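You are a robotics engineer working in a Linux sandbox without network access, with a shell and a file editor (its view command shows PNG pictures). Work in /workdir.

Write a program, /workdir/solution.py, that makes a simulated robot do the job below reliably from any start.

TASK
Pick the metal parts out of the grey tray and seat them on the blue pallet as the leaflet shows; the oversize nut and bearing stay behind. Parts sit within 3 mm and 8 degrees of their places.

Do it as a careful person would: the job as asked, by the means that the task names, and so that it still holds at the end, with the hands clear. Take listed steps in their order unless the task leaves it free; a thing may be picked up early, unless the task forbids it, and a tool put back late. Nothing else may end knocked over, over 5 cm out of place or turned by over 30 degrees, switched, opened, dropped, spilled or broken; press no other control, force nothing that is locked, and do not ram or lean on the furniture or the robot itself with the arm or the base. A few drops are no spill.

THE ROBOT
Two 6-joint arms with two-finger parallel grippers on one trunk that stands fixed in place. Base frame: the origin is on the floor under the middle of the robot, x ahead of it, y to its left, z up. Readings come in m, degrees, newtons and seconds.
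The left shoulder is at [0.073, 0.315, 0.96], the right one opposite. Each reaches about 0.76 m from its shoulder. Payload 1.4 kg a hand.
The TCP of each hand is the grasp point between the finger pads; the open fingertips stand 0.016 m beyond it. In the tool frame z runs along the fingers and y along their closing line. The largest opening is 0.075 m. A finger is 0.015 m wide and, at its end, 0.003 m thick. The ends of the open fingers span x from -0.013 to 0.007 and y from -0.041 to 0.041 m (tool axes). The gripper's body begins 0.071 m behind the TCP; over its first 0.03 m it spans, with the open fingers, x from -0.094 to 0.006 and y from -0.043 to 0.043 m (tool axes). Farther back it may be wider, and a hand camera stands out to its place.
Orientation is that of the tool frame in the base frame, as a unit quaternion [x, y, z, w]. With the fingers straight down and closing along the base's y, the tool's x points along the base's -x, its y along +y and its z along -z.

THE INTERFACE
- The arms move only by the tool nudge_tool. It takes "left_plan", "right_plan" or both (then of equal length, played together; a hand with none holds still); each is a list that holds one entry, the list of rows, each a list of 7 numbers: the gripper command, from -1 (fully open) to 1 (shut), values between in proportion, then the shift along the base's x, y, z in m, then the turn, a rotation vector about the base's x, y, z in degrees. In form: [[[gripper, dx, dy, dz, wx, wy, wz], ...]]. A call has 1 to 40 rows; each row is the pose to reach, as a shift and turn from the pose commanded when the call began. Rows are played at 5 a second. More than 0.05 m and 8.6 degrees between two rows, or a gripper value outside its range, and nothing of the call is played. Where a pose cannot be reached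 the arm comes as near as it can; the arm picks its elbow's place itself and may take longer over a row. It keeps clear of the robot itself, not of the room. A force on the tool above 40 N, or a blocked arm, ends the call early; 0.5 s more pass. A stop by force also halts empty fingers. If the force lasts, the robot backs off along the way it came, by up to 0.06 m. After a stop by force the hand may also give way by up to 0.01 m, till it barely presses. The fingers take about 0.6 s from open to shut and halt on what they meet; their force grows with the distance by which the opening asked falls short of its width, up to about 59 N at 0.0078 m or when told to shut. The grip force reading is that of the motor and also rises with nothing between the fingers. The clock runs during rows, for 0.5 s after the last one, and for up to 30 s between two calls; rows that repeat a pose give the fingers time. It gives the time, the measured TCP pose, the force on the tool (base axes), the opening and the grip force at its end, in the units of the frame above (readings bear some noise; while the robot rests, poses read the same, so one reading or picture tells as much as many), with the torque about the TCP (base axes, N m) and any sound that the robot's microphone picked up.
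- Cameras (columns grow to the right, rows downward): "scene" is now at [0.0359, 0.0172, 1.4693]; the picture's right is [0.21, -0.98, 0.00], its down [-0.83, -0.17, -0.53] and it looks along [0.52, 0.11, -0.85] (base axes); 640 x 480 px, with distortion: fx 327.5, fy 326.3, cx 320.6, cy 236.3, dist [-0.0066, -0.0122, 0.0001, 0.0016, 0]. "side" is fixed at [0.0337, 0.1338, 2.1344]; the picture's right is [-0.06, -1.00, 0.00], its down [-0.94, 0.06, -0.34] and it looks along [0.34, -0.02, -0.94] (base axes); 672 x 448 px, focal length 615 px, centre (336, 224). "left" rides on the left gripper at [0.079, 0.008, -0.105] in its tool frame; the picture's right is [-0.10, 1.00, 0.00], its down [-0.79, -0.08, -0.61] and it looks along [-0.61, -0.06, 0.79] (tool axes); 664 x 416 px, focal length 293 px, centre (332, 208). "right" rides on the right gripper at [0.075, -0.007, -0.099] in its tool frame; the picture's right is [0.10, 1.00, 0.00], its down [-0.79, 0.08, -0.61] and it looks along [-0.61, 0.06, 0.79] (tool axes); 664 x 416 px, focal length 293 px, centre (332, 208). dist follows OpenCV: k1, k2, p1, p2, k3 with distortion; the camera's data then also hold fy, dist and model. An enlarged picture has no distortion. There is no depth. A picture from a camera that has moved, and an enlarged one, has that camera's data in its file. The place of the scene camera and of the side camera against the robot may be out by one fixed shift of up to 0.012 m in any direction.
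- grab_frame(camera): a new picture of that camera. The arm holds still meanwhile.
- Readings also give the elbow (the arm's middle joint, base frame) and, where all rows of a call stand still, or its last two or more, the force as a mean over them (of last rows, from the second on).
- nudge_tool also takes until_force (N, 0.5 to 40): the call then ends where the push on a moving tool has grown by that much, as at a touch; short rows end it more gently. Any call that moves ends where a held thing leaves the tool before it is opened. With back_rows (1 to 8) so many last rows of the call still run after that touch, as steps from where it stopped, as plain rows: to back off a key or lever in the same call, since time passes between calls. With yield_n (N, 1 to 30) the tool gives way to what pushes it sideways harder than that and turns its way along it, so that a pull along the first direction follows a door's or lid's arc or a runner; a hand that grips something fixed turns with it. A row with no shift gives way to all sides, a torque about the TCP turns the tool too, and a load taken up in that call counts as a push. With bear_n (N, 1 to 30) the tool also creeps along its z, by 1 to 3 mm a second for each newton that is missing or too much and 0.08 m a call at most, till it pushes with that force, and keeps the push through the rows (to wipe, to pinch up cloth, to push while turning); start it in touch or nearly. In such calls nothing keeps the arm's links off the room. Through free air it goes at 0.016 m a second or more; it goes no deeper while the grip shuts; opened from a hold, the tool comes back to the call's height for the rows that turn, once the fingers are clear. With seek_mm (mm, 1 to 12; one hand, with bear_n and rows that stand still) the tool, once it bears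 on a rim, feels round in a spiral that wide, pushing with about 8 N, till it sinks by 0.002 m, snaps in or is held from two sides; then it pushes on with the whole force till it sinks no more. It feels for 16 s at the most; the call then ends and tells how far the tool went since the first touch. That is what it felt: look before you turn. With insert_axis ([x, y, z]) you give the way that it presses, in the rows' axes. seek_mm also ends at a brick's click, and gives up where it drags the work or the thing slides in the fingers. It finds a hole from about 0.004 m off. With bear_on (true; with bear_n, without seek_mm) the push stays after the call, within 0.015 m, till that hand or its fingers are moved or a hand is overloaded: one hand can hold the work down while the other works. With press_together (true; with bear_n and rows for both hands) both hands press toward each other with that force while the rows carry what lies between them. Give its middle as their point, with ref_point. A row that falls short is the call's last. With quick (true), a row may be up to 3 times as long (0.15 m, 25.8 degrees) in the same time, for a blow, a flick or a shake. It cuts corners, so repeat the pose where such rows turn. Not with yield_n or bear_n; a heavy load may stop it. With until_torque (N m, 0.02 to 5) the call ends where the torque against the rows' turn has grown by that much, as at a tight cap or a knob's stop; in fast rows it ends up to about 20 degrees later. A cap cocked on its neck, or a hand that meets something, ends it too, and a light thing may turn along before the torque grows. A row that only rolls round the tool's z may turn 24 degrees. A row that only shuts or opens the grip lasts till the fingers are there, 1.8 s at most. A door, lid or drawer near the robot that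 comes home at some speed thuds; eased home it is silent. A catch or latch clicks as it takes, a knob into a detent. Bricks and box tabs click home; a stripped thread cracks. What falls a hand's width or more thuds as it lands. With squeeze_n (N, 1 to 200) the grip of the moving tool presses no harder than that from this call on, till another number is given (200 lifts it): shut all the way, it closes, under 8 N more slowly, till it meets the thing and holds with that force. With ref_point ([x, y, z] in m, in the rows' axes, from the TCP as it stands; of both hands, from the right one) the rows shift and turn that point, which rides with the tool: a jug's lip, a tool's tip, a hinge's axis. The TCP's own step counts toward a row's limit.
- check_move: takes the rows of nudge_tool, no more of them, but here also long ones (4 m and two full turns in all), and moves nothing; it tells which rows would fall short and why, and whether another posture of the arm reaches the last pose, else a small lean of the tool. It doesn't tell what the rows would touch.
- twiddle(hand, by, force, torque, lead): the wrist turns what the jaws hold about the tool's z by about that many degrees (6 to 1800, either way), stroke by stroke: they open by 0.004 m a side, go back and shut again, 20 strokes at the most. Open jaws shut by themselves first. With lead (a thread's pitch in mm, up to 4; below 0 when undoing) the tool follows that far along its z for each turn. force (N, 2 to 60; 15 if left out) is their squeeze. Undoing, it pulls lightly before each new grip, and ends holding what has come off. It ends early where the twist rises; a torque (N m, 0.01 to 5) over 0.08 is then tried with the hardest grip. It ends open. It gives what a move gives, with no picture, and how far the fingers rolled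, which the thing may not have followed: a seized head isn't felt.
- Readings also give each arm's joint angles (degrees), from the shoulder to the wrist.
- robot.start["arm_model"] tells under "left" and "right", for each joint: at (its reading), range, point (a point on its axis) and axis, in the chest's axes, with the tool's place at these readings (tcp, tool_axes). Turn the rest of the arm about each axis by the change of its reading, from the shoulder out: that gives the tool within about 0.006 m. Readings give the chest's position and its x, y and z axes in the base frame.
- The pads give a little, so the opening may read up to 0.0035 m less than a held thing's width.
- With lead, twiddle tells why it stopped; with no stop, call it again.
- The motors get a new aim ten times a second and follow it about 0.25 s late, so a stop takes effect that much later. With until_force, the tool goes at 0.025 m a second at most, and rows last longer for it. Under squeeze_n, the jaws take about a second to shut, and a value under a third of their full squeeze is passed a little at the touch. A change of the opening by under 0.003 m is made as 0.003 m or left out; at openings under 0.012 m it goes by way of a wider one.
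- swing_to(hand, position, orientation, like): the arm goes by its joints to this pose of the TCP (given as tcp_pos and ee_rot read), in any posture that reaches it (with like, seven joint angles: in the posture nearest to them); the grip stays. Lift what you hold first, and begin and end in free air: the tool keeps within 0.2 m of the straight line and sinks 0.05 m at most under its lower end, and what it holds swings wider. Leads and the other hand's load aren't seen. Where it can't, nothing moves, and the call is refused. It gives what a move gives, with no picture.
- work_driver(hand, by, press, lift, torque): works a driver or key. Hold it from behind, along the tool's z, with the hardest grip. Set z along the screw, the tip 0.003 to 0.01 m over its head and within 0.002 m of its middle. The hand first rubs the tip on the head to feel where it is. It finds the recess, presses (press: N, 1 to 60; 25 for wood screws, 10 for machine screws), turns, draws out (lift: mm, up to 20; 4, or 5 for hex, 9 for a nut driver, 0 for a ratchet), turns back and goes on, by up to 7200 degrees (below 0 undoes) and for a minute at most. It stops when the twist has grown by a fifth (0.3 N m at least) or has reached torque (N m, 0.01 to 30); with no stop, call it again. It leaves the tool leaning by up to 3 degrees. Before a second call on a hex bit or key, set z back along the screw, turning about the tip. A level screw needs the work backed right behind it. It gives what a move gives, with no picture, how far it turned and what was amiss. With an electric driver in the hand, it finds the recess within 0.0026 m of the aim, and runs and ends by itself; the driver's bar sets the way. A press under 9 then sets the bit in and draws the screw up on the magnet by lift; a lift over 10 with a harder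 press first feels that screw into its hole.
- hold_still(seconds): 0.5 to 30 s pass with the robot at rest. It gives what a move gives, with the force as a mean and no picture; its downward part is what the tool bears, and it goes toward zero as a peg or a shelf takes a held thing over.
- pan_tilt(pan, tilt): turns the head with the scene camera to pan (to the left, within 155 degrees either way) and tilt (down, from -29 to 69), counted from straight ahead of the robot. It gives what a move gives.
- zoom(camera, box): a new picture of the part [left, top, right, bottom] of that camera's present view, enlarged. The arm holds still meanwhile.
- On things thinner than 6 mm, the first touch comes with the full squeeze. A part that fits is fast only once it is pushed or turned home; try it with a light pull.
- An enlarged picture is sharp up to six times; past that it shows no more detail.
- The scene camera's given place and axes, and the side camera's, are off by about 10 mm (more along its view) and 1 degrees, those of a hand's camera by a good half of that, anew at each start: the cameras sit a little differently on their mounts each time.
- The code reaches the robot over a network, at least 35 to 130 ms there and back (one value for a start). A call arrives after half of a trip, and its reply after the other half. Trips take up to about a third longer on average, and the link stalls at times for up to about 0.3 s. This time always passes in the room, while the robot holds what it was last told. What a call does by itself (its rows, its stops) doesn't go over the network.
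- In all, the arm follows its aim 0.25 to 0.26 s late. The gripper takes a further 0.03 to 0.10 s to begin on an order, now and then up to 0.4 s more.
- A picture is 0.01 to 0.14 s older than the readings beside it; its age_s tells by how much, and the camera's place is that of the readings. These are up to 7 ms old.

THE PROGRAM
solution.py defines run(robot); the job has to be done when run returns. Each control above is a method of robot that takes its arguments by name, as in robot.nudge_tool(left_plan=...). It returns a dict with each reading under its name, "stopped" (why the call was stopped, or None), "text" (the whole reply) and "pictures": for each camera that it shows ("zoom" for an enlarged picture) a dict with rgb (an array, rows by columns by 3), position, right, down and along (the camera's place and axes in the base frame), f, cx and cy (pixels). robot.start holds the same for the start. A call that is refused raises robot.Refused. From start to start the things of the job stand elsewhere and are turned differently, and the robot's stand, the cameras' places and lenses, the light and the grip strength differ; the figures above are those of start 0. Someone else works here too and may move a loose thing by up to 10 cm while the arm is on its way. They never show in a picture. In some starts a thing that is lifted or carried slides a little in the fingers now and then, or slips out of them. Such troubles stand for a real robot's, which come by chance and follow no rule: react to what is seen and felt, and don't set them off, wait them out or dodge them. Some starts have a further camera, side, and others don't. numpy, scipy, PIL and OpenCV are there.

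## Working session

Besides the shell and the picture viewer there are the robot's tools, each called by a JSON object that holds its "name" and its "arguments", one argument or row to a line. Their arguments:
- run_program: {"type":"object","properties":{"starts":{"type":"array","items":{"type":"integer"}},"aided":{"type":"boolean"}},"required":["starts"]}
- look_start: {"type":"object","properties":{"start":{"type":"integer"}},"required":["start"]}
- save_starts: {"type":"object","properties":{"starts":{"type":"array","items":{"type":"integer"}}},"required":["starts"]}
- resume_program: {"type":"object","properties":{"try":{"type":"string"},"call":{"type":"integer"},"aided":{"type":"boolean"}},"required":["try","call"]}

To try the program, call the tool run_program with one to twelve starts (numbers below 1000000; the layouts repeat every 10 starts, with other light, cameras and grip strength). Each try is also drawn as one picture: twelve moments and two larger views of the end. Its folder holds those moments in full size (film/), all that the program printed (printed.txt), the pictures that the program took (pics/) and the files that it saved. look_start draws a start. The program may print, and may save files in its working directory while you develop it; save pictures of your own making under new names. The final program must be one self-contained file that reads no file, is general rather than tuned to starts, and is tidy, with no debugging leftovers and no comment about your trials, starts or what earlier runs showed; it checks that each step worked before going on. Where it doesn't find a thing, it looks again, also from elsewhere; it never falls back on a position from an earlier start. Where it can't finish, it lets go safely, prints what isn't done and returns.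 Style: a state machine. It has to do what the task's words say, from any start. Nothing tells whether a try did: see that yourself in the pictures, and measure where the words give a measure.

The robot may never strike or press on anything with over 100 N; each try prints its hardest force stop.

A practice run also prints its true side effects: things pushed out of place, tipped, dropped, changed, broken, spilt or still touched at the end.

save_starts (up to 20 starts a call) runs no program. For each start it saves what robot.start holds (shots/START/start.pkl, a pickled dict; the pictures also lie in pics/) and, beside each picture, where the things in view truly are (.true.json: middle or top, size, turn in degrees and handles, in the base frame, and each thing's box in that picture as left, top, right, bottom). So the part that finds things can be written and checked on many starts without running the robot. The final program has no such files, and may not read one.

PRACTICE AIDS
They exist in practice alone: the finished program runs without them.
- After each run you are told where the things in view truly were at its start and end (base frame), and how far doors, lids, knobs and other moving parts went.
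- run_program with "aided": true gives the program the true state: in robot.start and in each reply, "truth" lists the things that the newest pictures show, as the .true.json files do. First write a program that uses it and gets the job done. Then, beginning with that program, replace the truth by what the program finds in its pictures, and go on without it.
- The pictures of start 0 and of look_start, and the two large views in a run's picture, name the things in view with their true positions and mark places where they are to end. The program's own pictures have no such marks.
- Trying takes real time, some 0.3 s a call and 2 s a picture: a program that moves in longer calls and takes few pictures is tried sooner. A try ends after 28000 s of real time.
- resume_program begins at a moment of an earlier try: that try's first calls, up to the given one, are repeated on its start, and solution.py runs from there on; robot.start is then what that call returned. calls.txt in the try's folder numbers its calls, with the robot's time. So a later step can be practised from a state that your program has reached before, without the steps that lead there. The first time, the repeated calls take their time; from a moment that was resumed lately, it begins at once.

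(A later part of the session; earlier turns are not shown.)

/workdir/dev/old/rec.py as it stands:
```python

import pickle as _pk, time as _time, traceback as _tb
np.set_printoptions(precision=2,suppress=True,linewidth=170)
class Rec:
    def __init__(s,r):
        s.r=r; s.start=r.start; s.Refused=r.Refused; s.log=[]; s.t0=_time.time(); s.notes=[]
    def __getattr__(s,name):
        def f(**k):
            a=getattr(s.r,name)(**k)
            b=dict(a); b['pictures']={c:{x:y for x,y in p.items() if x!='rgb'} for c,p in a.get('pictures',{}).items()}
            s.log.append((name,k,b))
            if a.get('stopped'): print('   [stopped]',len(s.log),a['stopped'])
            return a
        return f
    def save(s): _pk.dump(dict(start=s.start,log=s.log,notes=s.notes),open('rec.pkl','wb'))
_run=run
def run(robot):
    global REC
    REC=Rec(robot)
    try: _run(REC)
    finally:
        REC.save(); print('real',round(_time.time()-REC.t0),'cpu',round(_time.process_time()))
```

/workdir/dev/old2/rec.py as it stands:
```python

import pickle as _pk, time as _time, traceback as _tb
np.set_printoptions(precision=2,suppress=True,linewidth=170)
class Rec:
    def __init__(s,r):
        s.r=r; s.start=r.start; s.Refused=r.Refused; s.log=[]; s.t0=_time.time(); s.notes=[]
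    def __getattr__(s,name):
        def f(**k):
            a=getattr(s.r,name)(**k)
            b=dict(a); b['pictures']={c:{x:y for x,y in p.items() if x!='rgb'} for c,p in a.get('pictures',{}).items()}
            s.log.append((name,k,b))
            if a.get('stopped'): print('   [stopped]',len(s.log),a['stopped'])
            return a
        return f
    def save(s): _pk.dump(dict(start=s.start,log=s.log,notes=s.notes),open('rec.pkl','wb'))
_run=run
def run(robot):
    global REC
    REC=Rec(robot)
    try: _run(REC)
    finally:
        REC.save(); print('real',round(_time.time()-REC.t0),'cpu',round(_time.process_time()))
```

```bash
cd /workdir/dev; cat build.sh; wc -l *.py; cat job.py; cat rec.py
```

```text
#!/bin/bash
cd /workdir/dev; cat kin.py vis.py shapes.py pallet.py arm.py find.py plan.py ${1:-job.py} rec.py > ../solution.py; python -m py_compile ../solution.py && wc -l ../solution.py
   265 arm.py
    48 base.py
    28 cal2.py
    27 cal3.py
    35 devlib.py
    30 exp1.py
    36 exp2.py
    38 exp3.py
    38 exp4.py
    27 exp5.py
   293 find.py
   222 job.py
   160 kin.py
    23 kin0.py
    29 kincal.py
    13 load.py
    14 mont.py
    84 palcal.py
   125 pallet.py
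    65 partcal.py
   219 plan.py
    44 rec.py
   192 shapes.py
    12 t1.py
    19 t10.py
     7 t11.py
    23 t2.py
    18 t3.py
    11 t4.py
     5 t5.py
    16 t6.py
    40 t7.py
    21 t8.py
    17 t9.py
     6 t_kin.py
   274 vis.py
  2524 total

# ---------------------------------------------------------------- the job

class Job:
    """The state machine: each state is a method that returns the next one, or None at the end."""

    def __init__(self, robot):
        self.link = Link(robot)
        self.arms, self.head, self.scene = self.link.arms, self.link.head, Scene(self.link.head)
        self.relief = self.planner = self.move = self.held = None
        self.tries = collections.Counter()
        self.dice = np.random.default_rng(0)

    def run(self):
        state = self.prepare
        while state:
            if DEBUG: log(state.__name__)
            state = state()

    # ---- states

    def prepare(self):
        """Finds each hand's camera on its hand, and gets the arms out of the head camera's way."""
        for arm in self.arms:
            for turn in (-25, -10, -40):
                arm.swing(np.array([turn, -5, 88, 55, 90, 0]) * DEG)
                if arm.find_fingertips():
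                    break
            arm.swing(PARK)
        self.head.turn(0, 55)
        return self.survey

    def survey(self):
        for arm in self.arms:
            self.park(arm)
        if not self.scene.survey([apply(arm.tool(), hand_points(arm, arm.opening)) for arm in self.arms], self.held):
            return self.finish
        self.relief = Relief(self.scene)
        if not self.arms[0].sightings:
            return self.calibrate
        return self.deliver if self.held else self.choose

    def calibrate(self):
        """Shows each arm the nearer of tray and pallet from several postures, to learn the arm's errors."""
        groups = [Group([self.scene.tray, *self.scene.parts]), Group([self.scene.pallet])]
        for arm in self.arms:
            group = min(groups, key=lambda group: length(group.frame[:3, 3] - shoulder(arm.hand)))
            for q in viewpoints(arm, self.relief, group, 7):
                if self.travel(arm, q, 44 * MM):
                    view = arm.look(apply(group.frame, corners([0.18, 0.18, 0.01])))
                    fit = sight(group, view, 9 if len(arm.sightings) < 2 else 4)
                    if fit.share > 0.6:
                        arm.learn(group.frame, view, fit)
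            self.park(arm)
        return self.survey

    def choose(self):
        """Takes the leaflet's first open step, and the easiest part for it."""
        seat = next((seat for seat in self.scene.pallet.seats if not seat.filled and self.tries[seat] < 6), None)
        if seat is None:
            return self.finish
        self.tries[seat] += 1
        parts = [part for part in self.scene.parts if part.kind is seat.kind]
        parts = [part for part in parts if part.ground is not self.scene.foam or part.handled] or parts
        planners = [Planner(self.arms, self.scene, part, seat, self.tries[seat] > 3 and self.dice) for part in parts]
        self.move, self.planner = min(((planner.taking(), planner) for planner in planners),
                                      key=lambda pair: pair[0].cost, default=(Move(), None))
        if DEBUG: log(seat.kind.name, say(self.move))
        return self.take if self.move.cost < math.inf else self.survey

    def take(self):
        """Looks at the part from above, closes the fingers on it and lifts it."""
        arm, grip, part = self.move.arm, self.move.grip, self.planner.part
        part.frame = self.move.frame
        arm.aim_opening(grip.opening)
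        if not self.hover(arm, part.frame @ grip.frame, 0.06):
            return self.survey
        view = arm.look(part.middle + corners([0.035] * 3))
        fit = refit(part, view, 12 * MM, 10 * DEG, sink=1.2 * MM)
        if DEBUG: note('take', part.kind.name, view, part, fit, (fit.frame - part.frame)[:3, 3] * 1e3)
        if fit.share < 0.4:
            return self.survey
        tool = fit.frame @ grip.frame
        if not arm.glide(raised(tool, LIFT), tool):
            return self.back_off
        arm.set_opening(0)
        if DEBUG: log('grip', round(arm.opening * 1e3, 1), 'off', step_between(tool, arm.tool())[:3] * 1e3)
        if not self.grips_well(arm, grip):
            return self.back_off
        shift = step_between(tool, arm.tool())[:3] * [1, 0, 1]
        self.scene.parts.remove(part)
        self.held, self.move.grip = Part(part.kind, part.frame), Grip(grip.frame @ pose(shift=shift), grip.width)
        arm.glide(raised(arm.tool(), LIFT))
        return self.deliver

    def deliver(self):
        """Carries the part to over its seat or a bare place, and measures how it sits in the fingers."""
        arm, grip = self.move.arm, self.move.grip
        if self.grips_well(arm, grip):
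            move = self.planner.placing(arm, grip)
            if DEBUG: log(say(move))
            if move.cost < math.inf and self.hover(arm, move.frame @ grip.frame, 0.055 if move.seat else 0.035):
                self.move = move
        if not self.grips_well(arm, grip):
            self.held = None
            return self.survey
        self.measure_grip()
        return self.insert if self.move.seat else self.set_down

    def set_down(self):
        arm, grip, frame = self.move.arm, self.move.grip, self.move.frame
        tool = frame @ grip.frame
        arm.glide(raised(tool, LIFT), raised(tool, 4 * MM))
        arm.glide(raised(tool, -1.5 * MM), gain=0)
        if DEBUG: log('down', (arm.tool() - tool)[:3, 3] * 1e3)
        ground = min((self.scene.foam, self.scene.table), key=lambda ground: abs(ground.height - frame[2, 3]))
        self.scene.parts.append(Part(self.held.kind, frame, ground))
        self.scene.parts[-1].handled = True
        return self.back_off

    def insert(self):
        """Lines the part up with its seat as the hand's camera sees both, and lowers it in."""
        arm, seat, pallet = self.move.arm, self.move.seat, self.scene.pallet
        place = inv(pallet.frame) @ self.move.frame
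        seen = self.sight_pallet(pallet.frame, 3)
        if seen is None:
            return self.survey
        arm.glide(raised(seen @ place @ self.move.grip.frame, seat.entry + 5 * MM))
        self.measure_grip()
        seen = self.sight_pallet(seen, 0)
        if seen is None:
            return self.survey
        goal = seen @ place @ self.move.grip.frame
        for _ in range(4):
            miss = (seen @ place - arm.tool() @ inv(self.move.grip.frame))[:3, 3] * [1, 1, 0]
            if DEBUG: log('miss', miss[:2] * 1e3)
            if length(miss) < 0.8 * MM:
                break
            arm.glide(raised(goal, seat.entry + 12 * MM), raised(goal, seat.entry + 3 * MM), gain=0.7)
        arm.glide(raised(goal, -2 * MM), pace=0.005, gain=0)
        short = (arm.tool() - goal)[2, 3]
        if DEBUG: log('in', (arm.tool() - goal)[:3, 3] * 1e3)
        if short > 2.5 * MM:
            arm.glide(*(pose(shift=shift - 5 * MM * Z) @ goal for shift in [*circle(3 * MM, 6)[0], 0 * Z]), gain=0)
            if DEBUG: log('wiggled', (arm.tool() - goal)[:3, 3] * 1e3)
        seat.filled = True
        return self.back_off

    def back_off(self):
        """Lets go and lifts the fingers clear."""
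        arm = self.move.arm
        arm.set_opening(self.move.grip.opening)
        self.held = None
        arm.glide(raised(arm.tool(), LIFT))
        self.relief = Relief(self.scene)
        return self.survey

    def finish(self):
        left = [seat.kind.name for seat in self.scene.pallet.seats if not seat.filled]
        print("Not seated: " + ", ".join(left) if left else "All twelve parts are seated.")

    # ---- steps that states share

    @staticmethod
    def grips_well(arm, grip):
        return -4 * MM < arm.opening - grip.width < 2.5 * MM

    def travel(self, arm, goal, wanted=14 * MM, relief=None):
        points = hand_points(arm, max(arm.opening, arm.aimed_opening()))
        if self.held and arm is self.move.arm:
            points = np.vstack([points, apply(inv(self.move.grip.frame), self.held.kind.shape.hull[::2])])
        stops = route(arm, relief or self.relief, goal, points, wanted)
        if DEBUG and stops is None: log('NO ROUTE')
        return stops is not None and arm.swing(*stops)

    def hover(self, arm, tool, height):
        goal = perch(arm, tool, tool[2, 3] + height)
        return goal is not None and self.travel(arm, goal, relief=self.planner.relief)

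    def park(self, arm):
        if np.abs(arm.q - PARK).max() > 3 * DEG:
            self.travel(arm, PARK, 24 * MM)

    def sight_pallet(self, supposed, reach):
        """The pallet's pose as the working hand's camera sees it, or None."""
        arm, pallet = self.move.arm, self.scene.pallet
        view = arm.look()
        fingers, hull = view.hides, self.held.cover(view, 2 * MM)
        view.hides = lambda points: fingers(points) | hull[tuple(np.clip(view.pixels(points), 0, view.size - 1).astype(int).T[::-1])]
        group = Group([pallet, *pallet.seated()])
        group.frame = supposed
        fit = sight(group, view, reach) if reach else fit_edges(group, view, supposed, spread(Z, 3 * MM, 3 * MM, 0.02, 0.01), [3, 2, 1.2, 0.8])
        if DEBUG: note('pallet', '', view, group, fit, step_between(supposed, fit.frame) * np.repeat([1e3, 1 / DEG], 3))
        return fit.frame if fit.share > 0.55 else None

    def measure_grip(self):
        """Finds the held part in the hand's camera; between the pads it can only have slid, or turned about their line."""
        arm, grip, part = self.move.arm, self.move.grip, self.held
        tool = arm.tool()
        view = arm.look(apply(tool @ inv(grip.frame), part.kind.middle) + corners([part.kind.shape.radius + 0.012] * 2 + [part.kind.shape.height / 2 + 0.01]))
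        slides = grid(span(6 * MM, 1.5 * MM), [0], span(6 * MM, 1.5 * MM))
        starts = []
        for turn in span(12 * DEG, 6 * DEG):
            starts.append(tool @ pose(rot(turn * Y), PAD + slides) @ pose(shift=-PAD) @ inv(grip.frame))
        scores = np.concatenate([rank(part, view, frames, 0.8 * MM) for frames in starts])
        lever = np.zeros((6, 6))
        pad = grip.frame @ pose(shift=PAD)
        lever[:3, :3] = lever[3:, 3:] = pad[:3, :3]
        lever[:3, 3:] = np.cross(np.eye(3), pad[:3, 3]) @ pad[:3, :3]
        covariance = lever @ np.diag(np.square([2 * MM, 0.5 * MM, 2 * MM, 0.01, 0.04, 0.015])) @ lever.T
        prior = tool @ inv(grip.frame)
        fits = [fit_edges(part, view, start, covariance, [2, 1.2, 0.8, 0.6], prior)
                for start in [prior, *distinct(np.concatenate(starts), scores, 2, 3 * MM, 0.02)]]
        fit = max(fits, key=lambda fit: fit.share * (1.1 if fit is fits[0] else 1))
        if DEBUG: note('held', part.kind.name, view, part, fit, step_between(tool @ pose(shift=PAD), fit.frame @ pad) * np.repeat([1e3, 1 / DEG], 3))
        if fit.share > 0.35:
            self.move.grip = Grip(inv(fit.frame) @ tool, grip.width)
        part.frame = tool @ inv(self.move.grip.frame)


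def run(robot):
    Job(robot).run()

import pickle as _pk, time as _time, traceback as _tb, os as _os
np.set_printoptions(precision=1,suppress=True,linewidth=170)
DEBUG=True
_L=[]
def log(*a): _L.append('%d '%len(REC.log)+' '.join(str(x) for x in a))
def say(m):
    if m.cost==math.inf: return 'NONE'
    T=m.frame@m.grip.frame; q=m.arm.solve(T); G=m.grip.frame
    return '%s%.1f a%d t%d j6=%.0f w%d %s'%(m.arm.hand[0].upper(),m.cost,math.degrees(math.copysign(math.acos(min(1,-G[2,2])),-G[2,0])),math.copysign(math.degrees(math.acos(min(1,-T[2,2]))),-T[2,0]),q[5]/DEG,m.grip.width*1e3,'seat' if m.seat else '@%.2f,%.2f,%.2f'%tuple(m.frame[:3,3]))
def note(what,name,view,model,fit,*more):
    if what in('still','sits','locate','identify'):
        REC.notes.append((len(REC.log),what,name,fit.share,more))
        if what=='identify' or fit.share>{'still':.55,'sits':.6,'locate':.8}[what] and (what!='sits' or (length(more[0])<1.5 and more[1]<3)): return
    log(' ',what,name,'%.2f'%fit.share,*[np.round(m,1) if np.ndim(m) else round(float(m),2) for m in more])
    im=(view.rgb[:,:,::-1]*255).astype('u1').copy(); E=edges_in_sight(model,view,fit.frame); U=view.pixels(apply(fit.frame,E.points)[E.seen])
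    for u in U:
        if abs(u).max()<5000: cv2.circle(im,tuple(int(x) for x in u*8),6,(0,0,255),-1,cv2.LINE_AA,3)
    if what in('still','sits') and len(U): im=cv2.resize(cv2.getRectSubPix(im,(200,150),tuple(map(float,U.mean(0)))),None,fx=2,fy=2)
    cv2.imwrite('n%04d_%s_%s.jpg'%(len(REC.log),what,name.replace(' ','')),im)
class Rec:
    def __init__(s,r):
        s.r=r; s.start=r.start; s.Refused=r.Refused; s.log=[]; s.t0=_time.time(); s.notes=[]
    def __getattr__(s,name):
        def f(**k):
            a=getattr(s.r,name)(**k)
            b=dict(a); b['pictures']={c:{x:y for x,y in p.items() if x!='rgb'} for c,p in a.get('pictures',{}).items()}
            s.log.append((name,k,b))
            if a.get('stopped'): log('[stopped]',a['stopped'])
            if 'sound' in a or 'thud' in a.get('text',''): log('[sound]',a.get('sound'),[l for l in a['text'].split('\n') if 'thud' in l])
            if len(s.log)>LIMIT: raise SystemExit
            return a
        return f
    def save(s):
        _pk.dump(dict(start=s.start,log=s.log,notes=s.notes),open('rec.pkl','wb')); open('log.txt','w').write('\n'.join(_L)+'\n')
_run=run
LIMIT=200
def run(robot):
    global REC
    REC=Rec(robot)
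    try: _run(REC)
    except SystemExit: print('LIMIT')
    finally:
        REC.save(); print('real',round(_time.time()-REC.t0),'cpu',round(_time.process_time()))
```

```bash
cd /workdir/dev; cat kin.py vis.py
```

```text
"""Seats the drive kit's parts from the grey tray on the blue pallet, in the leaflet's order.

A state machine (class Job) surveys the table with the head camera, plans one move, carries it out under the hand
cameras and surveys again. Lengths are in metres and angles in radians; poses are 4 x 4 matrices.
"""
import collections
import functools
import itertools
import math

import cv2
import numpy as np
from scipy.optimize import least_squares
from scipy.spatial import cKDTree
from scipy.spatial.transform import Rotation

# ---------------------------------------------------------------- geometry

MM, DEG = 0.001, math.pi / 180
X, Y, Z = np.eye(3)


def rot(vectors):
    """Rotation matrices of rotation vectors."""
    vectors = np.asarray(vectors, float)
    if vectors.ndim == 1:
        return cv2.Rodrigues(vectors)[0]
    return Rotation.from_rotvec(vectors.reshape(-1, 3)).as_matrix().reshape(vectors.shape + (3,))


def rotvec(matrix):
    return Rotation.from_matrix(matrix).as_rotvec()


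def about(axis, angles):
    return rot(np.multiply.outer(angles, axis))


def pose(matrix=np.eye(3), shift=(0, 0, 0)):
    out = np.zeros(np.broadcast_shapes(np.shape(matrix)[:-2], np.shape(shift)[:-1]) + (4, 4))
    out[..., :3, :3], out[..., :3, 3], out[..., 3, 3] = matrix, shift, 1
    return out


def inv(frame):
    back = np.swapaxes(frame[..., :3, :3], -1, -2)
    return pose(back, -(back @ frame[..., :3, 3:])[..., 0])


def apply(frame, points):
    """Points of a frame (or of each of many frames) in the frame outside it."""
    shift = frame[:3, 3] if frame.ndim == 2 else frame[..., None, :3, 3]
    return np.asarray(points, float) @ np.swapaxes(frame[..., :3, :3], -1, -2) + shift


def raised(frame, height):
    return pose(shift=np.multiply.outer(height, Z)) @ frame


def turned(frame, matrix):
    """The frame turned about its own origin, by a rotation given in the outer axes."""
    return pose(matrix @ frame[..., :3, :3], frame[..., :3, 3])


def moved(frame, step):
    return frame @ pose(rot(step[..., 3:]), step[..., :3])


def step_between(frame, other):
    change = inv(frame) @ other
    return np.concatenate([change[..., :3, 3], rotvec(change[..., :3, :3])], -1)


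def unit(vector):
    vector = np.asarray(vector, float)
    return vector / (np.linalg.norm(vector, axis=-1, keepdims=True) + 1e-12)


def length(vector):
    return np.linalg.norm(vector, axis=-1)


def onto(vector, other):
    """The shortest rotation that takes one direction onto another."""
    axis = np.cross(vector, other)
    return rot(unit(axis) * math.atan2(length(axis), np.dot(vector, other)))


def levelled(frame, up=Z):
    """The frame tipped so that its direction up points straight up."""
    return turned(frame, onto(frame[:3, :3] @ up, Z))


def wrap(angle, period=2 * math.pi):
    return (angle + period / 2) % period - period / 2


def span(reach, step):
    """Values from -reach to reach, with zero among them."""
    return np.arange(-int(reach / step + 0.01), int(reach / step + 0.01) + 1) * step


def grid(*axes):
    return np.stack(np.meshgrid(*axes, indexing="ij"), -1).reshape(-1, len(axes))


def corners(half_sizes):
    return grid(*[[-half, half] for half in half_sizes])


# ---------------------------------------------------------------- kinematics

SIDE = {"left": -1.0, "right": 1.0}
DOWN = np.diag([-1.0, 1.0, -1.0])
UPPER, FORE, FORE_SKEW = 0.264, math.hypot(0.245, 0.06), math.atan2(0.06, 0.245)
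WRIST, HAND, CRANK = 0.074, 0.1663, 0.044
LOW = np.array([-148, -88, 2, -88, 2, -118]) * DEG
HIGH = np.array([173, 118, 175, 88, 178, 118]) * DEG


def shoulder(hand):
    return np.array([0.06, -0.3 * SIDE[hand], 0.96])


def links(hand, q):
    """The frames of the six joints and of the tool, for joint angles."""
    s, frames, frame = SIDE[hand], [], pose(shift=shoulder(hand))
    axes = (s * Z, Y, Y, Y, -s * X, -s * Z)
    steps = (0 * X, 0.02 * X, UPPER * Z, [0.245, 0, 0.06], -WRIST * Z, 0 * X)
    for axis, step, turn in zip(axes, steps, np.moveaxis(q - np.array([0, 0, 90, 90, 90, 0]) * DEG, -1, 0)):
        frame = frame @ pose(about(axis, turn), step)
        frames.append(frame)
    return frames + [frame @ pose(DOWN, [-CRANK, 0, -HAND])]


def forward(hand, q):
    return links(hand, q)[-1]


def inverse(hand, tools):
    """Joint angles (elbow up) for tool poses; not a number beyond the arm's length."""
    s, axes = SIDE[hand], tools[..., :3, :3]
    x, y, z = np.moveaxis(tools[..., :3, 3] + axes @ [-CRANK, 0, -HAND] - shoulder(hand), -1, 0)
    yaw = np.arctan2(y, x)
    cos, sin = np.cos(yaw)[..., None], np.sin(yaw)[..., None]
    outward, across = cos * axes[..., 0, :] + sin * axes[..., 1, :], cos * axes[..., 1, :] - sin * axes[..., 0, :]
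    roll = -np.arcsin(np.clip(across[..., 2], -1, 1))
    pitch = np.arctan2(-outward[..., 2], -axes[..., 2, 2])
    spin = np.arctan2(across[..., 0], across[..., 1])
    reach, height = np.hypot(x, y) - 0.02 + WRIST * np.sin(pitch), z + WRIST * np.cos(pitch)
    bend = (reach ** 2 + height ** 2 - UPPER ** 2 - FORE ** 2) / (2 * UPPER * FORE)
    bend = np.arccos(np.where(np.abs(bend) <= 1, bend, np.nan))
    lean = np.arctan2(reach, height) - np.arctan2(FORE * np.sin(bend), UPPER + FORE * np.cos(bend))
    elbow = bend + FORE_SKEW
    return np.stack([s * yaw, lean, elbow, pitch - lean - elbow + math.pi, math.pi / 2 + s * roll, s * spin], -1)


def tool_turn(yaw, pitch):
    """Fingers down, leaning by pitch toward the direction yaw, closing line level."""
    return about(Z, yaw) @ about(-Y, pitch) @ DOWN

# ---------------------------------------------------------------- pictures

GAMMA = 2.2
ANY, BRIGHT_IN, DARK_IN, BLUE_IN, BLUE_OUT = range(5)


class View:
    """One picture with its lens, the camera's pose, and a test for what the camera's own hand hides."""

    def __init__(self, picture):
        self.rgb = np.ascontiguousarray(picture["rgb"][:, :, :3]).astype(np.float32) / 255
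        self.focal = np.array([picture["f"], picture.get("fy", picture["f"])], float)
        self.centre = np.array([picture["cx"], picture["cy"]], float)
        self.size = np.array(self.rgb.shape[1::-1])
        axes = np.array([picture["right"], picture["down"], picture["along"]], float).T
        self.frame = pose(Rotation.from_matrix(axes).as_matrix(), picture["position"])
        if picture.get("dist") is not None:
            lens = np.array([[self.focal[0], 0, self.centre[0]], [0, self.focal[1], self.centre[1]], [0, 0, 1]])
            self.rgb = cv2.undistort(self.rgb, lens, np.array(picture["dist"], float))
        self.blurred = {}
        self.hides = lambda points: np.zeros(len(points), bool)

    def smooth(self, sigma):
        if sigma not in self.blurred:
            self.blurred[sigma] = cv2.GaussianBlur(self.rgb ** GAMMA, (0, 0), sigma)
        return self.blurred[sigma]

    def inside(self, points):
        return (points - self.frame[:3, 3]) @ self.frame[:3, :3]

    def pixels(self, points):
        points = self.inside(points)
        return points[..., :2] / np.maximum(points[..., 2:], 1e-3) * self.focal + self.centre

    def scale(self, points):
        """Pixels per metre at these points."""
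        return self.focal[0] / np.maximum(self.inside(points)[..., 2], 0.02)

    def rays(self, pixels):
        flat = (np.asarray(pixels, float) - self.centre) / self.focal
        return np.concatenate([flat, np.ones_like(flat[..., :1])], -1)

    def on_plane(self, pixels, height):
        """Where the pixels' rays meet the level plane at that height."""
        rays = self.rays(pixels) @ self.frame[:3, :3].T
        return self.frame[:3, 3] + rays * (height - self.frame[2, 3]) / np.minimum(rays[..., 2:], -1e-3)

    def holds(self, pixels, margin=0.0):
        return ((pixels >= margin) & (pixels <= self.size - 1 - margin)).all(-1)

    def sample(self, pixels, sigma=0.7):
        pixels = np.asarray(pixels, np.float32)
        return cv2.remap(self.smooth(sigma), pixels[..., 0], pixels[..., 1], cv2.INTER_LINEAR,
                         borderMode=cv2.BORDER_REPLICATE)

    def silhouette(self, points, margin=0.0):
        """A mask of what the points' convex hull covers, widened by a margin (m)."""
        mask = np.zeros(self.rgb.shape[:2], np.uint8)
        outline = cv2.convexHull(np.round(np.clip(self.pixels(points), -4000, 4000) * 8).astype(np.int32))
        cv2.fillConvexPoly(mask, outline, 1, cv2.LINE_8, 3)
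        if margin:
            cv2.polylines(mask, [outline], True, 1, 2 * round(margin * self.scale(points.mean(0))) + 1, cv2.LINE_8, 3)
        return mask.astype(bool)


class Edges:
    """Sample points on a model's edges, each with the edge's run, its outer side and its look."""

    def __init__(self):
        self.groups = []

    def add(self, points, along, out, look, seen=True, weight=1.0):
        n = len(points)
        self.groups.append([np.broadcast_to(v, shape) for v, shape in (
            (points, (n, 3)), (along, (n, 3)), (out, (n, 3)), (look, n), (seen, n), (weight, n))])

    def done(self):
        self.points, self.along, self.out, self.look, self.seen, self.weight = (
            np.concatenate(column) for column in zip(*self.groups))
        return self


def circle(radius, count):
    turn = (np.arange(count) + 0.5) * 2 * math.pi / count
    out = np.stack([np.cos(turn), np.sin(turn), 0 * turn], 1)
    return radius * out, out


def polygon(vertices, spacing, margin):
    """Points along a counter-clockwise polygon, clear of its corners, and their outward normals."""
    points, outs = [], []
    vertices = np.c_[vertices, np.zeros(len(vertices))]
    for a, b, count in zip(vertices, np.roll(vertices, -1, 0), spacing):
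        run = unit(b - a)
        points.append(np.linspace(a + margin * run, b - margin * run, count))
        outs.append(np.tile(np.cross(run, Z), (count, 1)))
    return np.vstack(points), np.vstack(outs)


def rectangle(long, wide, counts, margin):
    return polygon(np.array([[1, -1], [1, 1], [-1, 1], [-1, -1]]) * [long / 2, wide / 2],
                   [counts[1], counts[0]] * 2, margin)


def hexagon(flats, count, margin):
    turn = np.arange(6) * math.pi / 3
    return polygon(np.c_[np.cos(turn), np.sin(turn)] * flats / math.sqrt(3), [count] * 6, margin)


def stadium(long, wide, count):
    arc, out = circle(wide / 2, 2 * count)
    arc = arc + np.sign(out[:, :1]) * X * (long - wide) / 2
    run = np.linspace(-1, 1, count)[:, None] * X * (long - wide) / 2
    return (np.vstack([arc, run + Y * wide / 2, run - Y * wide / 2]),
            np.vstack([out, np.tile(Y, (count, 1)), np.tile(-Y, (count, 1))]))


def flanks(eye, radius, low, high, count):
    """The two outlines of an upright cylinder, seen from eye."""
    spread = math.acos(min(1.0, radius / max(math.hypot(eye[0], eye[1]), 1e-6)))
    turn = math.atan2(eye[1], eye[0]) + np.repeat([spread, -spread], count)
    out = np.stack([np.cos(turn), np.sin(turn), 0 * turn], 1)
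    return radius * out + np.tile(np.linspace(low, high, count), 2)[:, None] * Z, out


def facing(points, normals, eye):
    return (unit(eye - points) * unit(normals)).sum(-1)


def behind_cylinder(points, eye, base, radius, height):
    """Which points an upright cylinder hides from eye."""
    start, run = points - base, eye - points
    rise = np.where(np.abs(run[:, 2]) < 1e-9, 1e-9, run[:, 2])
    ends = np.clip(np.sort(np.stack([-start[:, 2] / rise, (height - start[:, 2]) / rise]), 0), 0, 1)
    step = np.clip(-(start[:, :2] * run[:, :2]).sum(1) / ((run[:, :2] ** 2).sum(1) + 1e-12), *ends)
    return (ends[1] > ends[0]) & (np.linalg.norm(start[:, :2] + step[:, None] * run[:, :2], axis=1) < radius)


def response(change, look):
    """How strongly a colour change, from the inner to the outer side, has the expected look."""
    light = change.mean(-1)
    blue = change[..., 2] - change[..., 0]
    look = look.reshape(look.shape + (1,) * (light.ndim - 1))
    return np.select([look == ANY, look == BRIGHT_IN, look == DARK_IN, look == BLUE_IN],
                     [np.sqrt((change ** 2).mean(-1)), -light, light, -0.7 * blue], 0.7 * blue)


def projected(view, frame, edges):
    """The edge points in the room and in the picture, and their outward normals in the picture."""
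    points = apply(frame, edges.points)
    pixels = view.pixels(points)
    run = unit(view.pixels(points + 1e-4 * edges.along @ frame[:3, :3].T) - pixels)
    normals = run[:, ::-1] * [1, -1]
    outward = view.pixels(points + 1e-4 * edges.out @ frame[:3, :3].T) - pixels
    return points, pixels, normals * np.where((normals * outward).sum(1) < 0, -1, 1)[:, None]


def edges_in_sight(model, view, frame):
    edges = model.edges(apply(inv(frame), view.frame[:3, 3]))
    points = apply(frame, edges.points)
    edges.seen = edges.seen & (view.inside(points)[:, 2] > 0.03) & ~view.hides(points)
    return edges


def find_edges(view, frame, edges, reach):
    """Searches across each model edge, by reach (m), for the picture's edge."""
    points, pixels, normals = projected(view, frame, edges)
    index = np.flatnonzero(edges.seen & view.holds(pixels, 4))
    if not len(index):
        return index, np.zeros((0, 2)), np.zeros((0, 2)), np.zeros(0)
    pixels, normals = pixels[index], normals[index]
    extent = np.clip(reach * view.scale(points[index]), 1.8, 40)
    half = int(np.ceil(extent.max())) + 2
    steps = np.arange(-half, half + 1.0)
    line = pixels[:, None] + steps[:, None] * normals[:, None]
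    side = (normals[:, ::-1] * [1.2, -1.2])[:, None]
    profile = sum(view.sample(line + k * side) for k in (-1, 0, 1)) / 3
    power = response(profile[:, 2:] - profile[:, :-2], edges.look[index])
    steps = steps[2:-2]
    middle = power[:, 1:-1]
    peak = (middle >= power[:, :-2]) & (middle >= power[:, 2:]) & (middle > 0)
    peak &= (np.abs(steps) <= extent[:, None]) & view.holds(line[:, 2:-2], 1)
    level = cv2.blur(profile.max(-1), (5, 1))[:, 2:-2]
    contrast = np.maximum(middle, 0) / (GAMMA * (level + 0.004) ** (1 - 1 / GAMMA))
    merit = peak * np.sqrt(contrast) * np.exp(-0.7 * (steps / extent[:, None]) ** 2)
    best, rows = merit.argmax(1), np.arange(len(index))
    before, top, after = (power[rows, best + k] for k in range(3))
    offset = steps[best] + np.clip(0.5 * (after - before) / np.maximum(2 * top - before - after, 1e-6), -0.5, 0.5)
    strength = np.clip((contrast[rows, best] - 0.015) / 0.06, 0, 1) * (merit[rows, best] > 0)
    return index, pixels + offset[:, None] * normals, normals, strength


class Fit:
    """A fitted pose, the share and the count of its edge points that were found, and its covariance."""

    def __init__(self, frame, share=0.0, count=0, covariance=None):
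        self.frame, self.share, self.count, self.covariance = frame, share, count, covariance


def fit_edges(model, view, frame, covariance, reaches, prior=None):
    """Moves a model's pose until its edges lie on those of the picture, searching ever less far (reaches, mm).

    covariance: how far the pose may lie from the prior, along and about the model's axes.
    """
    prior = frame if prior is None else prior
    stiffness = np.linalg.inv(covariance)
    result = Fit(frame)
    for reach in np.array(reaches) * MM:
        edges = edges_in_sight(model, view, frame)
        index, pixels, normals, strength = find_edges(view, frame, edges, reach)
        if (strength > 0).sum() < 6:
            return Fit(frame)
        points, weight, targets = edges.points[index], edges.weight[index], view.rays(pixels)[:, :2]
        for _ in range(4):
            inside = view.inside(apply(frame, points))
            depth = inside[:, 2]
            flat = inside[:, :2] / depth[:, None]
            miss = ((flat - targets) * normals).sum(1) * depth
            pull = np.c_[normals, -(normals * flat).sum(1)] @ view.frame[:3, :3].T @ frame[:3, :3]
            rows = np.c_[pull, np.cross(points, pull)]
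            noise = np.hypot(0.5 * depth / view.focal[0], 0.12 * MM)
            width = np.maximum(noise * 1.5, reach * 0.3)
            trust = strength * weight / (1 + (miss / width) ** 2) ** 2 / np.maximum(noise, reach * 0.2) ** 2 / 3
            information = rows.T @ (rows * trust[:, None]) + stiffness
            slope = rows.T @ (trust * miss) + stiffness @ step_between(prior, frame)
            frame = moved(frame, -np.linalg.solve(information, slope))
        good = strength * (np.abs(miss) < 2.5 * noise)
        result = Fit(frame, (good * weight).sum() / weight.sum(), good.sum(), np.linalg.inv(information))
    return result


def rank(model, view, frames, blur):
    """Scores many poses, all like the middle one, by the contrast across the model's edges, blurred by blur (m)."""
    frame = frames[len(frames) // 2]
    edges = edges_in_sight(model, view, frame)
    index = np.flatnonzero(edges.seen)
    index = index[::max(1, len(index) // 150)]
    if not len(index):
        return np.zeros(len(frames))
    normals = projected(view, frame, edges)[2][index]
    sigma = max(0.7, round(2 * blur * view.scale(frame[:3, 3])) / 2)
    pixels = np.clip(view.pixels(apply(frames, edges.points[index])), -100, 2000)
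    inner, outer = (view.sample(pixels + k * sigma * normals, sigma) ** (1 / GAMMA) for k in (-1, 1))
    contrast = response((outer - inner).transpose(1, 0, 2), edges.look[index]).T
    return (np.tanh(np.maximum(contrast, 0) / 0.15) * view.holds(pixels) * edges.weight[index]).mean(1)


def distinct(frames, scores, count, apart, radius):
    """The best poses that differ by more than apart, judged at the origin and at radius from it."""
    marks = apply(frames, radius * np.array([0 * X, X, Z]))
    scores, chosen = scores.copy(), []
    while len(chosen) < count and scores.max() > 0:
        best = scores.argmax()
        chosen.append(frames[best])
        scores[length(marks - marks[best]).max(1) < apart] = 0
    return chosen


def search(model, view, frame, centre, reach, step, turns=(0.0,), count=1):
    """The likeliest poses of a thing shifted over its ground and turned about centre."""
    shifts = pose(shift=grid(span(reach, step), span(reach, step), [0]) + centre)
    frames = [shifts @ pose(rot(turn * Z)) @ pose(shift=-centre) @ frame for turn in turns]
    scores = [rank(model, view, group, step / 2) for group in frames]
    return distinct(np.concatenate(frames), np.concatenate(scores), count, 2.2 * step, 0.02)


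def spread(up, slide, sink, turn, tip):
    """The covariance of a pose: across and along the direction up (in its own frame), about it and off it."""
    upward = np.outer(up, up)
    covariance = np.zeros((6, 6))
    covariance[:3, :3] = slide ** 2 * (np.eye(3) - upward) + sink ** 2 * upward
    covariance[3:, 3:] = tip ** 2 * (np.eye(3) - upward) + turn ** 2 * upward
    return covariance
```

```bash
cd /workdir/dev; cat shapes.py pallet.py
```

```text
# ---------------------------------------------------------------- the parts' shapes

MARCH = np.cumsum(np.linspace(0.3, 3.2, 34)) * MM


class Solid:
    """A part in its own frame: z is up when it is seated, the origin is the middle of its foot."""

    def unhidden(self, edges, eye):
        index = np.flatnonzero(edges.seen)
        points = edges.points[index]
        ray = points[:, None] + unit(eye - points)[:, None] * MARCH[:, None]
        edges.seen = edges.seen.copy()
        edges.seen[index] = ~self.contains(ray).any(1)
        return edges


class Turned(Solid):
    """A solid of revolution; profile is its section (radius, height in mm), counter-clockwise."""

    def __init__(self, profile, marks=(), plain=(), count=40):
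        self.profile = np.array(profile, float) * MM
        self.marks, self.plain, self.count = marks, plain, count
        self.radius, self.height = self.profile.max(0)
        rings = [circle(radius, 16)[0] + height * Z for radius, height in self.profile]
        self.hull, self.pieces = np.vstack(rings), [np.vstack(pair) for pair in zip(rings, rings[1:])]
        section = np.zeros((int(self.height * 1e4) + 3, int(self.radius * 1e4) + 3), np.uint8)
        cv2.fillPoly(section, [np.round(self.profile * 1e4).astype(np.int32) + [0, 1]], 1)
        self.section = cv2.erode(section, np.ones((3, 3), np.uint8)).astype(bool)

    def contains(self, points):
        rows = np.clip(points[..., 2] * 1e4 + 1.5, 0, self.section.shape[0] - 1).astype(int)
        columns = np.minimum(np.hypot(points[..., 0], points[..., 1]) * 1e4 + 0.5, self.section.shape[1] - 1)
        return self.section[rows, columns.astype(int)]

    def edges(self, eye):
        edges = Edges()
        runs = np.roll(self.profile, -1, 0) - self.profile
        _, out = circle(1, self.count)
        along = np.cross(Z, out)
        for i, (radius, height) in enumerate(self.profile):
            if radius > 0 and i not in self.plain:
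                points = radius * out + height * Z
                faces = [facing(points, run[1] * out - run[0] * Z, eye) for run in (runs[i - 1], runs[i])]
                widths = [face * np.linalg.norm(run) for face, run in zip(faces, (runs[i - 1], runs[i]))]
                outline = faces[0] * faces[1] < 0
                edges.add(points, along, out, ANY, (outline & (np.maximum(*faces) > 0.08))
                          | (np.minimum(*widths) > 0.35 * MM), np.where(outline, 1.0, 0.6))
            if abs(runs[i][0]) < 1e-7 and runs[i][1] > 4 * MM:
                points, side = flanks(eye, radius, height + MM, height + runs[i][1] - MM, int(runs[i][1] / MM / 1.5))
                edges.add(points, Z, side, ANY, math.hypot(eye[0], eye[1]) > 2 * radius)
        for radius, height, look in self.marks:
            edges.add((radius * out + height * Z) * MM, along, out, look, True, 1.5)
        return self.unhidden(edges.done(), eye)


class Key(Solid):
    def __init__(self, *sizes):
        self.length, self.width, self.height, self.chamfer = np.array(sizes) * MM
        self.radius = self.length / 2
        self.hull = np.vstack([stadium(self.length, self.width, 6)[0] + z * Z for z in (0, self.height)])
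        self.pieces = [self.hull]

    def contains(self, points):
        beyond = np.maximum(np.abs(points[..., 0]) - (self.length - self.width) / 2, 0)
        depth = self.width / 2 - np.hypot(beyond, points[..., 1])
        level = self.height / 2 - np.abs(points[..., 2] - self.height / 2)
        return (np.minimum(depth, level) > 1e-4) & (depth + level > self.chamfer + 1e-4)

    def edges(self, eye):
        edges = Edges()
        rim, out = stadium(self.length, self.width, 18)
        along, c = np.cross(Z, out), self.chamfer
        for up, level in ((Z, self.height * Z), (-Z, 0 * Z)):
            flat, bevel, wall = (facing(rim + level, n, eye) for n in (up, up + out, out))
            edges.add(rim + level - c * out, along, out, ANY, (flat > 0.08) & ((bevel < 0) | (bevel > 0.4)),
                      np.where(bevel < 0, 1.0, 0.6))
            edges.add(rim + level - c * up, along, out, ANY, ((bevel > 0.08) & (wall < 0))
                      | ((wall > 0.08) & ((bevel < 0) | (bevel > 0.4))))
        for end in (-1, 1):
            middle = end * X * (self.length - self.width) / 2
            points, side = flanks(eye - middle, self.width / 2, 2 * MM, self.height - 2 * MM, 6)
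            edges.add(points + middle, Z, side, ANY, side[:, 0] * end > 0)
        return self.unhidden(edges.done(), eye)


class Nut(Solid):
    def __init__(self, flats, height, face, slope, mouth, bore):
        self.flats, self.height, self.face, self.mouth, self.bore = np.array([flats, height, face, mouth, bore]) * MM
        self.slope = slope
        self.radius = self.flats / math.sqrt(3)
        self.normals = circle(1, 6)[1]
        self.hull = np.vstack([hexagon(self.flats, 2, 0)[0] + z * Z for z in (0, self.height)])
        self.pieces = [self.hull]

    def contains(self, points):
        radius = np.hypot(points[..., 0], points[..., 1])
        level = self.height / 2 - np.abs(points[..., 2] - self.height / 2) - 1e-4
        cut = np.maximum(np.maximum((radius - self.face) * self.slope, self.mouth - radius), 0)
        return ((points @ self.normals.T).max(-1) < self.flats / 2 - 1e-4) & (radius > self.bore) & (level > cut)

    def edges(self, eye):
        edges = Edges()
        rim, out = hexagon(self.flats, 9, 0.8 * MM)
        drop = np.maximum(np.linalg.norm(rim, axis=1, keepdims=True) - self.face, 0) * self.slope
        mouth, radial = circle(self.mouth, 32)
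        for up, level in ((Z, self.height * Z), (-Z, 0 * Z)):
            edges.add(rim + level - drop * up, np.cross(Z, out), out, ANY)
            edges.add(mouth + level, np.cross(Z, radial), radial, ANY, (eye - level) @ up > 0, 0.6)
        for turn in np.arange(6) * math.pi / 3:
            side = rot(turn * Z) @ X
            points = side * self.radius + np.linspace(2.5 * MM, self.height - 2.5 * MM, 6)[:, None] * Z
            walls = [facing(points, rot(k * math.pi / 6 * Z) @ side, eye) for k in (-1, 1)]
            edges.add(points, Z, side, ANY, np.maximum(*walls) > 0.1, np.where(walls[0] * walls[1] < 0, 1.0, 0.4))
        return self.unhidden(edges.done(), eye)


def ring(bore, radius, height, inner, outer):
    """The section of a ring with these chamfers."""
    return [(bore + inner, 0), (radius - outer, 0), (radius, outer), (radius, height - outer), (radius - outer, height),
            (bore + inner, height), (bore, height - inner), (bore, inner)]


def leaning(degrees):
    """What points up in a part that lies on its side, its top end raised by this angle."""
    return about(-Y, degrees * DEG) @ X


class Kind:
    """A sort of part.

    count: how many of it the kit has. rests: the directions in it that can point up when it lies still.
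    sides: how many turns about its axis look alike (0 for a round part). hue: its green over its red, None for steel.
    holds: for each way to take it, the closing line's turn from its y (degrees), the width between the pads and the
    fingertips' height over its foot (mm).
    """

    def __init__(self, name, count, shape, rests, sides=0, hue=None, holds=()):
        self.name, self.count, self.shape, self.rests = name, count, shape, rests
        self.sides, self.hue, self.holds = sides, hue, holds
        self.middle = shape.height / 2 * Z
        self.turns = pose(about(Z, np.linspace(0, 2 * math.pi, sides or 24, endpoint=False)))

    def resting(self, up, yaws, places):
        """Its poses when it rests this way round, its middle over these points of the ground."""
        frames = pose(about(Z, yaws) @ (onto(up, Z) if up[2] > -0.99 else DOWN))
        return pose(shift=places + ((self.middle - self.shape.hull) @ up).max() * Z) @ frames @ pose(shift=-self.middle)


KINDS = {kind.name: kind for kind in (
    Kind("screw", 2, Turned([(0, 0), (5, 0), (6, 1), (6, 45), (9, 45), (9, 56), (8, 57), (5.4, 57), (5.4, 51), (0, 51)],
                            plain=(3, 7, 8)), [leaning(3.8)], holds=[(0, 18, 44)]),
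    Kind("bush", 2, Turned([(8.3, 0), (14.7, 0), (15, 0.3), (15, 2.8), (14.7, 3.1), (11, 3.1), (11, 24.8), (10.8, 25),
                            (8.2, 25), (8, 24.8), (8, 0.3)]), [Z], hue=0.57, holds=[(0, 22, 9)]),
    Kind("collar", 2, Turned(ring(10, 16, 14, 0.8, 0.75)), [Z], hue=0.88, holds=[(0, 32, 3)]),
    Kind("pulley", 1, Turned([(5, 0), (19, 0), (19, 1), (17, 1), (17, 14), (19, 14), (19, 15), (11.2, 15), (11.2, 25.5),
                              (10.7, 26), (5.65, 26), (5, 25.35)], plain=(3, 4)), [Z], holds=[(0, 22, 17)]),
    Kind("bearing", 1, Turned(ring(10, 23.5, 14, 0.85, 1), marks=[(13.95, 14, BLUE_IN), (19.95, 14, BLUE_OUT)]), [Z],
         hue=0.36, holds=[(0, 47, 5)]),
    Kind("nut", 2, Nut(24, 13, 10.7, 0.5, 7.9, 7), [Z], 6, holds=[(0, 24, 5)]),
    Kind("key", 2, Key(56, 20, 12, 0.6), [Z], 2, holds=[(0, 20, 4.5), (90, 56, 4.5)]),
    Kind("oversize nut", 1, Nut(32, 18, 14.8, 0.53, 10.9, 9.6), [Z], 6),
    Kind("oversize bearing", 1, Turned(ring(15, 27.5, 13, 1, 1), marks=[(19, 13, BRIGHT_IN), (24, 13, DARK_IN)]), [Z]))}


class Part:
    """A part with its pose; ground is what it lies loose on, sunk how deep it stands in a pocket."""

    def __init__(self, kind, frame, ground=None, sunk=0.0):
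        self.kind, self.frame, self.ground, self.sunk = kind, frame, ground, sunk
        self.handled = False

    @property
    def middle(self):
        return apply(self.frame, self.kind.middle)

    @property
    def up(self):
        return self.frame[2, :3]

    def edges(self, eye):
        """Its edges; on steel, those that face the ground mirror it and do not show."""
        edges = self.kind.shape.edges(eye)
        if self.sunk:
            edges.seen = edges.seen & (edges.points[:, 2] > self.sunk)
        if self.ground and self.kind.hue is None:
            edges.seen = edges.seen & (edges.out @ self.up > -0.3)
        return edges

    def cover(self, view, margin=0.0):
        return np.any([view.silhouette(apply(self.frame, piece), margin) for piece in self.kind.shape.pieces], 0)

# ---------------------------------------------------------------- the pallet and the tray

class Seat:
    """A place on the pallet: a pin (radius, height) or a pocket (outline, depth), in the pallet's frame."""

    def __init__(self, kind, x, y, pin=None, pocket=None):
        self.kind, self.pin, self.pocket = KINDS[kind], pin, pocket
        self.middle = np.array([x, y, 0]) * MM
        self.frame = pose(shift=self.middle - (pocket[1] if pocket else 0) * Z)
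        self.entry = pin[1] if pin else pocket[1]
        self.filled = False


def leaflet_seats():
    """The seats in the order of the leaflet's steps."""
    hole, ring = (circle(6.5 * MM, 20), 14 * MM), (circle(24 * MM, 48), 5 * MM)
    six, slot = (hexagon(25 * MM, 4, 2 * MM), 5 * MM), (rectangle(57 * MM, 21 * MM, (12, 5), 3 * MM), 4 * MM)
    return [Seat("screw", -96, 54, pocket=hole), Seat("screw", -40, 54, pocket=hole),
            Seat("bush", 30, 54, pin=(7.5 * MM, 16 * MM)), Seat("bush", 92, 54, pin=(7.5 * MM, 16 * MM)),
            Seat("collar", -96, 0, pin=(9.5 * MM, 12 * MM)), Seat("collar", -40, 0, pin=(9.5 * MM, 12 * MM)),
            Seat("pulley", 26, 0, pin=(4.6 * MM, 18 * MM)), Seat("bearing", 92, 2, pocket=ring),
            Seat("nut", -98, -54, pocket=six), Seat("nut", -46, -54, pocket=six),
            Seat("key", 18, -54, pocket=slot), Seat("key", 88, -54, pocket=slot)]


class Pallet:
    """Origin in the middle of the top face, x along the long side, the label toward -y."""

    LENGTH, WIDTH, HEIGHT = 0.26, 0.172, 0.025

    def __init__(self):
        self.seats = leaflet_seats()
        self.frame = self.view = None
        self.box = corners([self.LENGTH / 2, self.WIDTH / 2, self.HEIGHT / 2]) - self.HEIGHT / 2 * Z

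    def part_in(self, seat):
        return Part(seat.kind, self.frame @ seat.frame, sunk=-seat.frame[2, 3])

    def seated(self):
        return [self.part_in(seat) for seat in self.seats if seat.filled]

    def features(self):
        """Outlines, in the room, of all that belongs on the blue face: label, pins, holes and seated parts."""
        yield apply(self.frame, corners([55 * MM, 5.5 * MM, 0]) - 78 * MM * Y)
        for seat in self.seats:
            if seat.filled:
                yield apply(self.frame @ seat.frame, seat.kind.shape.hull)
            elif seat.pin or seat.entry > 10 * MM:
                radius, height = seat.pin or (8 * MM, 0)
                yield apply(self.frame, seat.middle + np.vstack([circle(radius, 12)[0] + z * Z for z in (0, height)]))

    def posts(self):
        """What stands on the pallet, as upright cylinders: foot, radius, height."""
        for seat in self.seats:
            shape = seat.kind.shape
            if seat.filled and isinstance(shape, Key):
                for x in (-18, 0, 18):
                    yield seat.frame[:3, 3] + x * MM * X, shape.width / 2, shape.height
            elif seat.filled:
                yield seat.frame[:3, 3], shape.radius, shape.height
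            elif seat.pin:
                yield (seat.middle, *seat.pin)

    def edges(self, eye):
        edges = Edges()
        rim, out = rectangle(self.LENGTH, self.WIDTH, (40, 26), 8 * MM)
        top = facing(rim, out + Z, eye)[:, None] < 0
        edges.add(rim - 0.9 * MM * np.where(top, out, Z), np.cross(Z, out), out, BLUE_IN, facing(rim, out, eye) < 0)
        rim, out = rectangle(110 * MM, 11 * MM, (20, 3), 2 * MM)
        edges.add(rim - 78 * MM * Y, np.cross(Z, out), out, BLUE_OUT)
        for seat in self.seats:
            if not seat.filled:
                (self.pin_edges if seat.pin else self.pocket_edges)(edges, seat, eye)
        edges.done()
        for foot, radius, height in self.posts():
            own = np.linalg.norm(edges.points[:, :2] - foot[:2], axis=1) < radius + 0.1 * MM
            edges.seen = edges.seen & (own | ~behind_cylinder(edges.points, eye, foot, radius + MM, height + MM))
        return edges

    @staticmethod
    def pin_edges(edges, seat, eye):
        (radius, height), chamfer = seat.pin, 2 * MM
        rim, out = circle(radius, 24)
        rim, along = rim + seat.middle, np.cross(Z, out)
        wall, cone = facing(rim, out, eye), facing(rim + height * Z, out + Z, eye)
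        edges.add(rim, along, out, BLUE_OUT, wall > 0.1)
        edges.add(rim + (height - chamfer) * Z, along, out, BLUE_OUT, (wall < 0) & (cone > 0.05))
        edges.add(rim + height * Z - chamfer * out, along, out, BLUE_OUT, cone < -0.05)
        points, side = flanks(eye - seat.middle, radius, 2 * MM, height - 3 * MM, 5)
        edges.add(points + seat.middle, Z, side, BLUE_OUT, np.linalg.norm((eye - seat.middle)[:2]) > 0.05)

    @staticmethod
    def pocket_edges(edges, seat, eye):
        (rim, out), depth = seat.pocket
        rim, along, deep = rim + seat.middle, np.cross(Z, out), depth > 10 * MM
        wall = facing(rim, -out, eye) > 0.3
        edges.add(rim - 1.4 * MM * Z, along, out, DARK_IN, wall | (deep & (facing(rim, Z - out, eye) > 0.1)), 0.7)
        if not deep:
            edges.add(rim - depth * Z, along, out, BRIGHT_IN, wall, 0.5)


class Tray:
    """Origin in the middle of the rim's top, y along the long side."""

    OUTER, INNER, FOAM = (0.298, 0.398), (0.2701, 0.3681), (0.2633, 0.3621)
    HEIGHT, DEPTH = 0.117, 0.053

    def __init__(self):
        self.frame = self.view = None
        self.box = corners([*np.divide(self.OUTER, 2), self.HEIGHT / 2]) - self.HEIGHT / 2 * Z

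    def edges(self, eye):
        edges = Edges()
        rim, out = rectangle(*self.OUTER, (30, 40), 15 * MM)
        edges.add(rim, np.cross(Z, out), out, ANY, facing(rim, out, eye) < 0)
        rim, out = rectangle(*self.INNER, (36, 48), 10 * MM)
        edges.add(rim, np.cross(Z, out), out, DARK_IN)
        rim, out = rectangle(6.9 * MM, 17.8 * MM, (2, 4), 2 * MM)
        for middle in corners([0.1426, 0.127, 0])[::2]:
            edges.add(rim + middle, np.cross(Z, out), out, ANY)
        return edges.done()

    def outline(self, sizes, depth=0.0, margin=0.0):
        return apply(self.frame, corners([sizes[0] / 2 + margin, sizes[1] / 2 + margin, 0]) - depth * Z)
```

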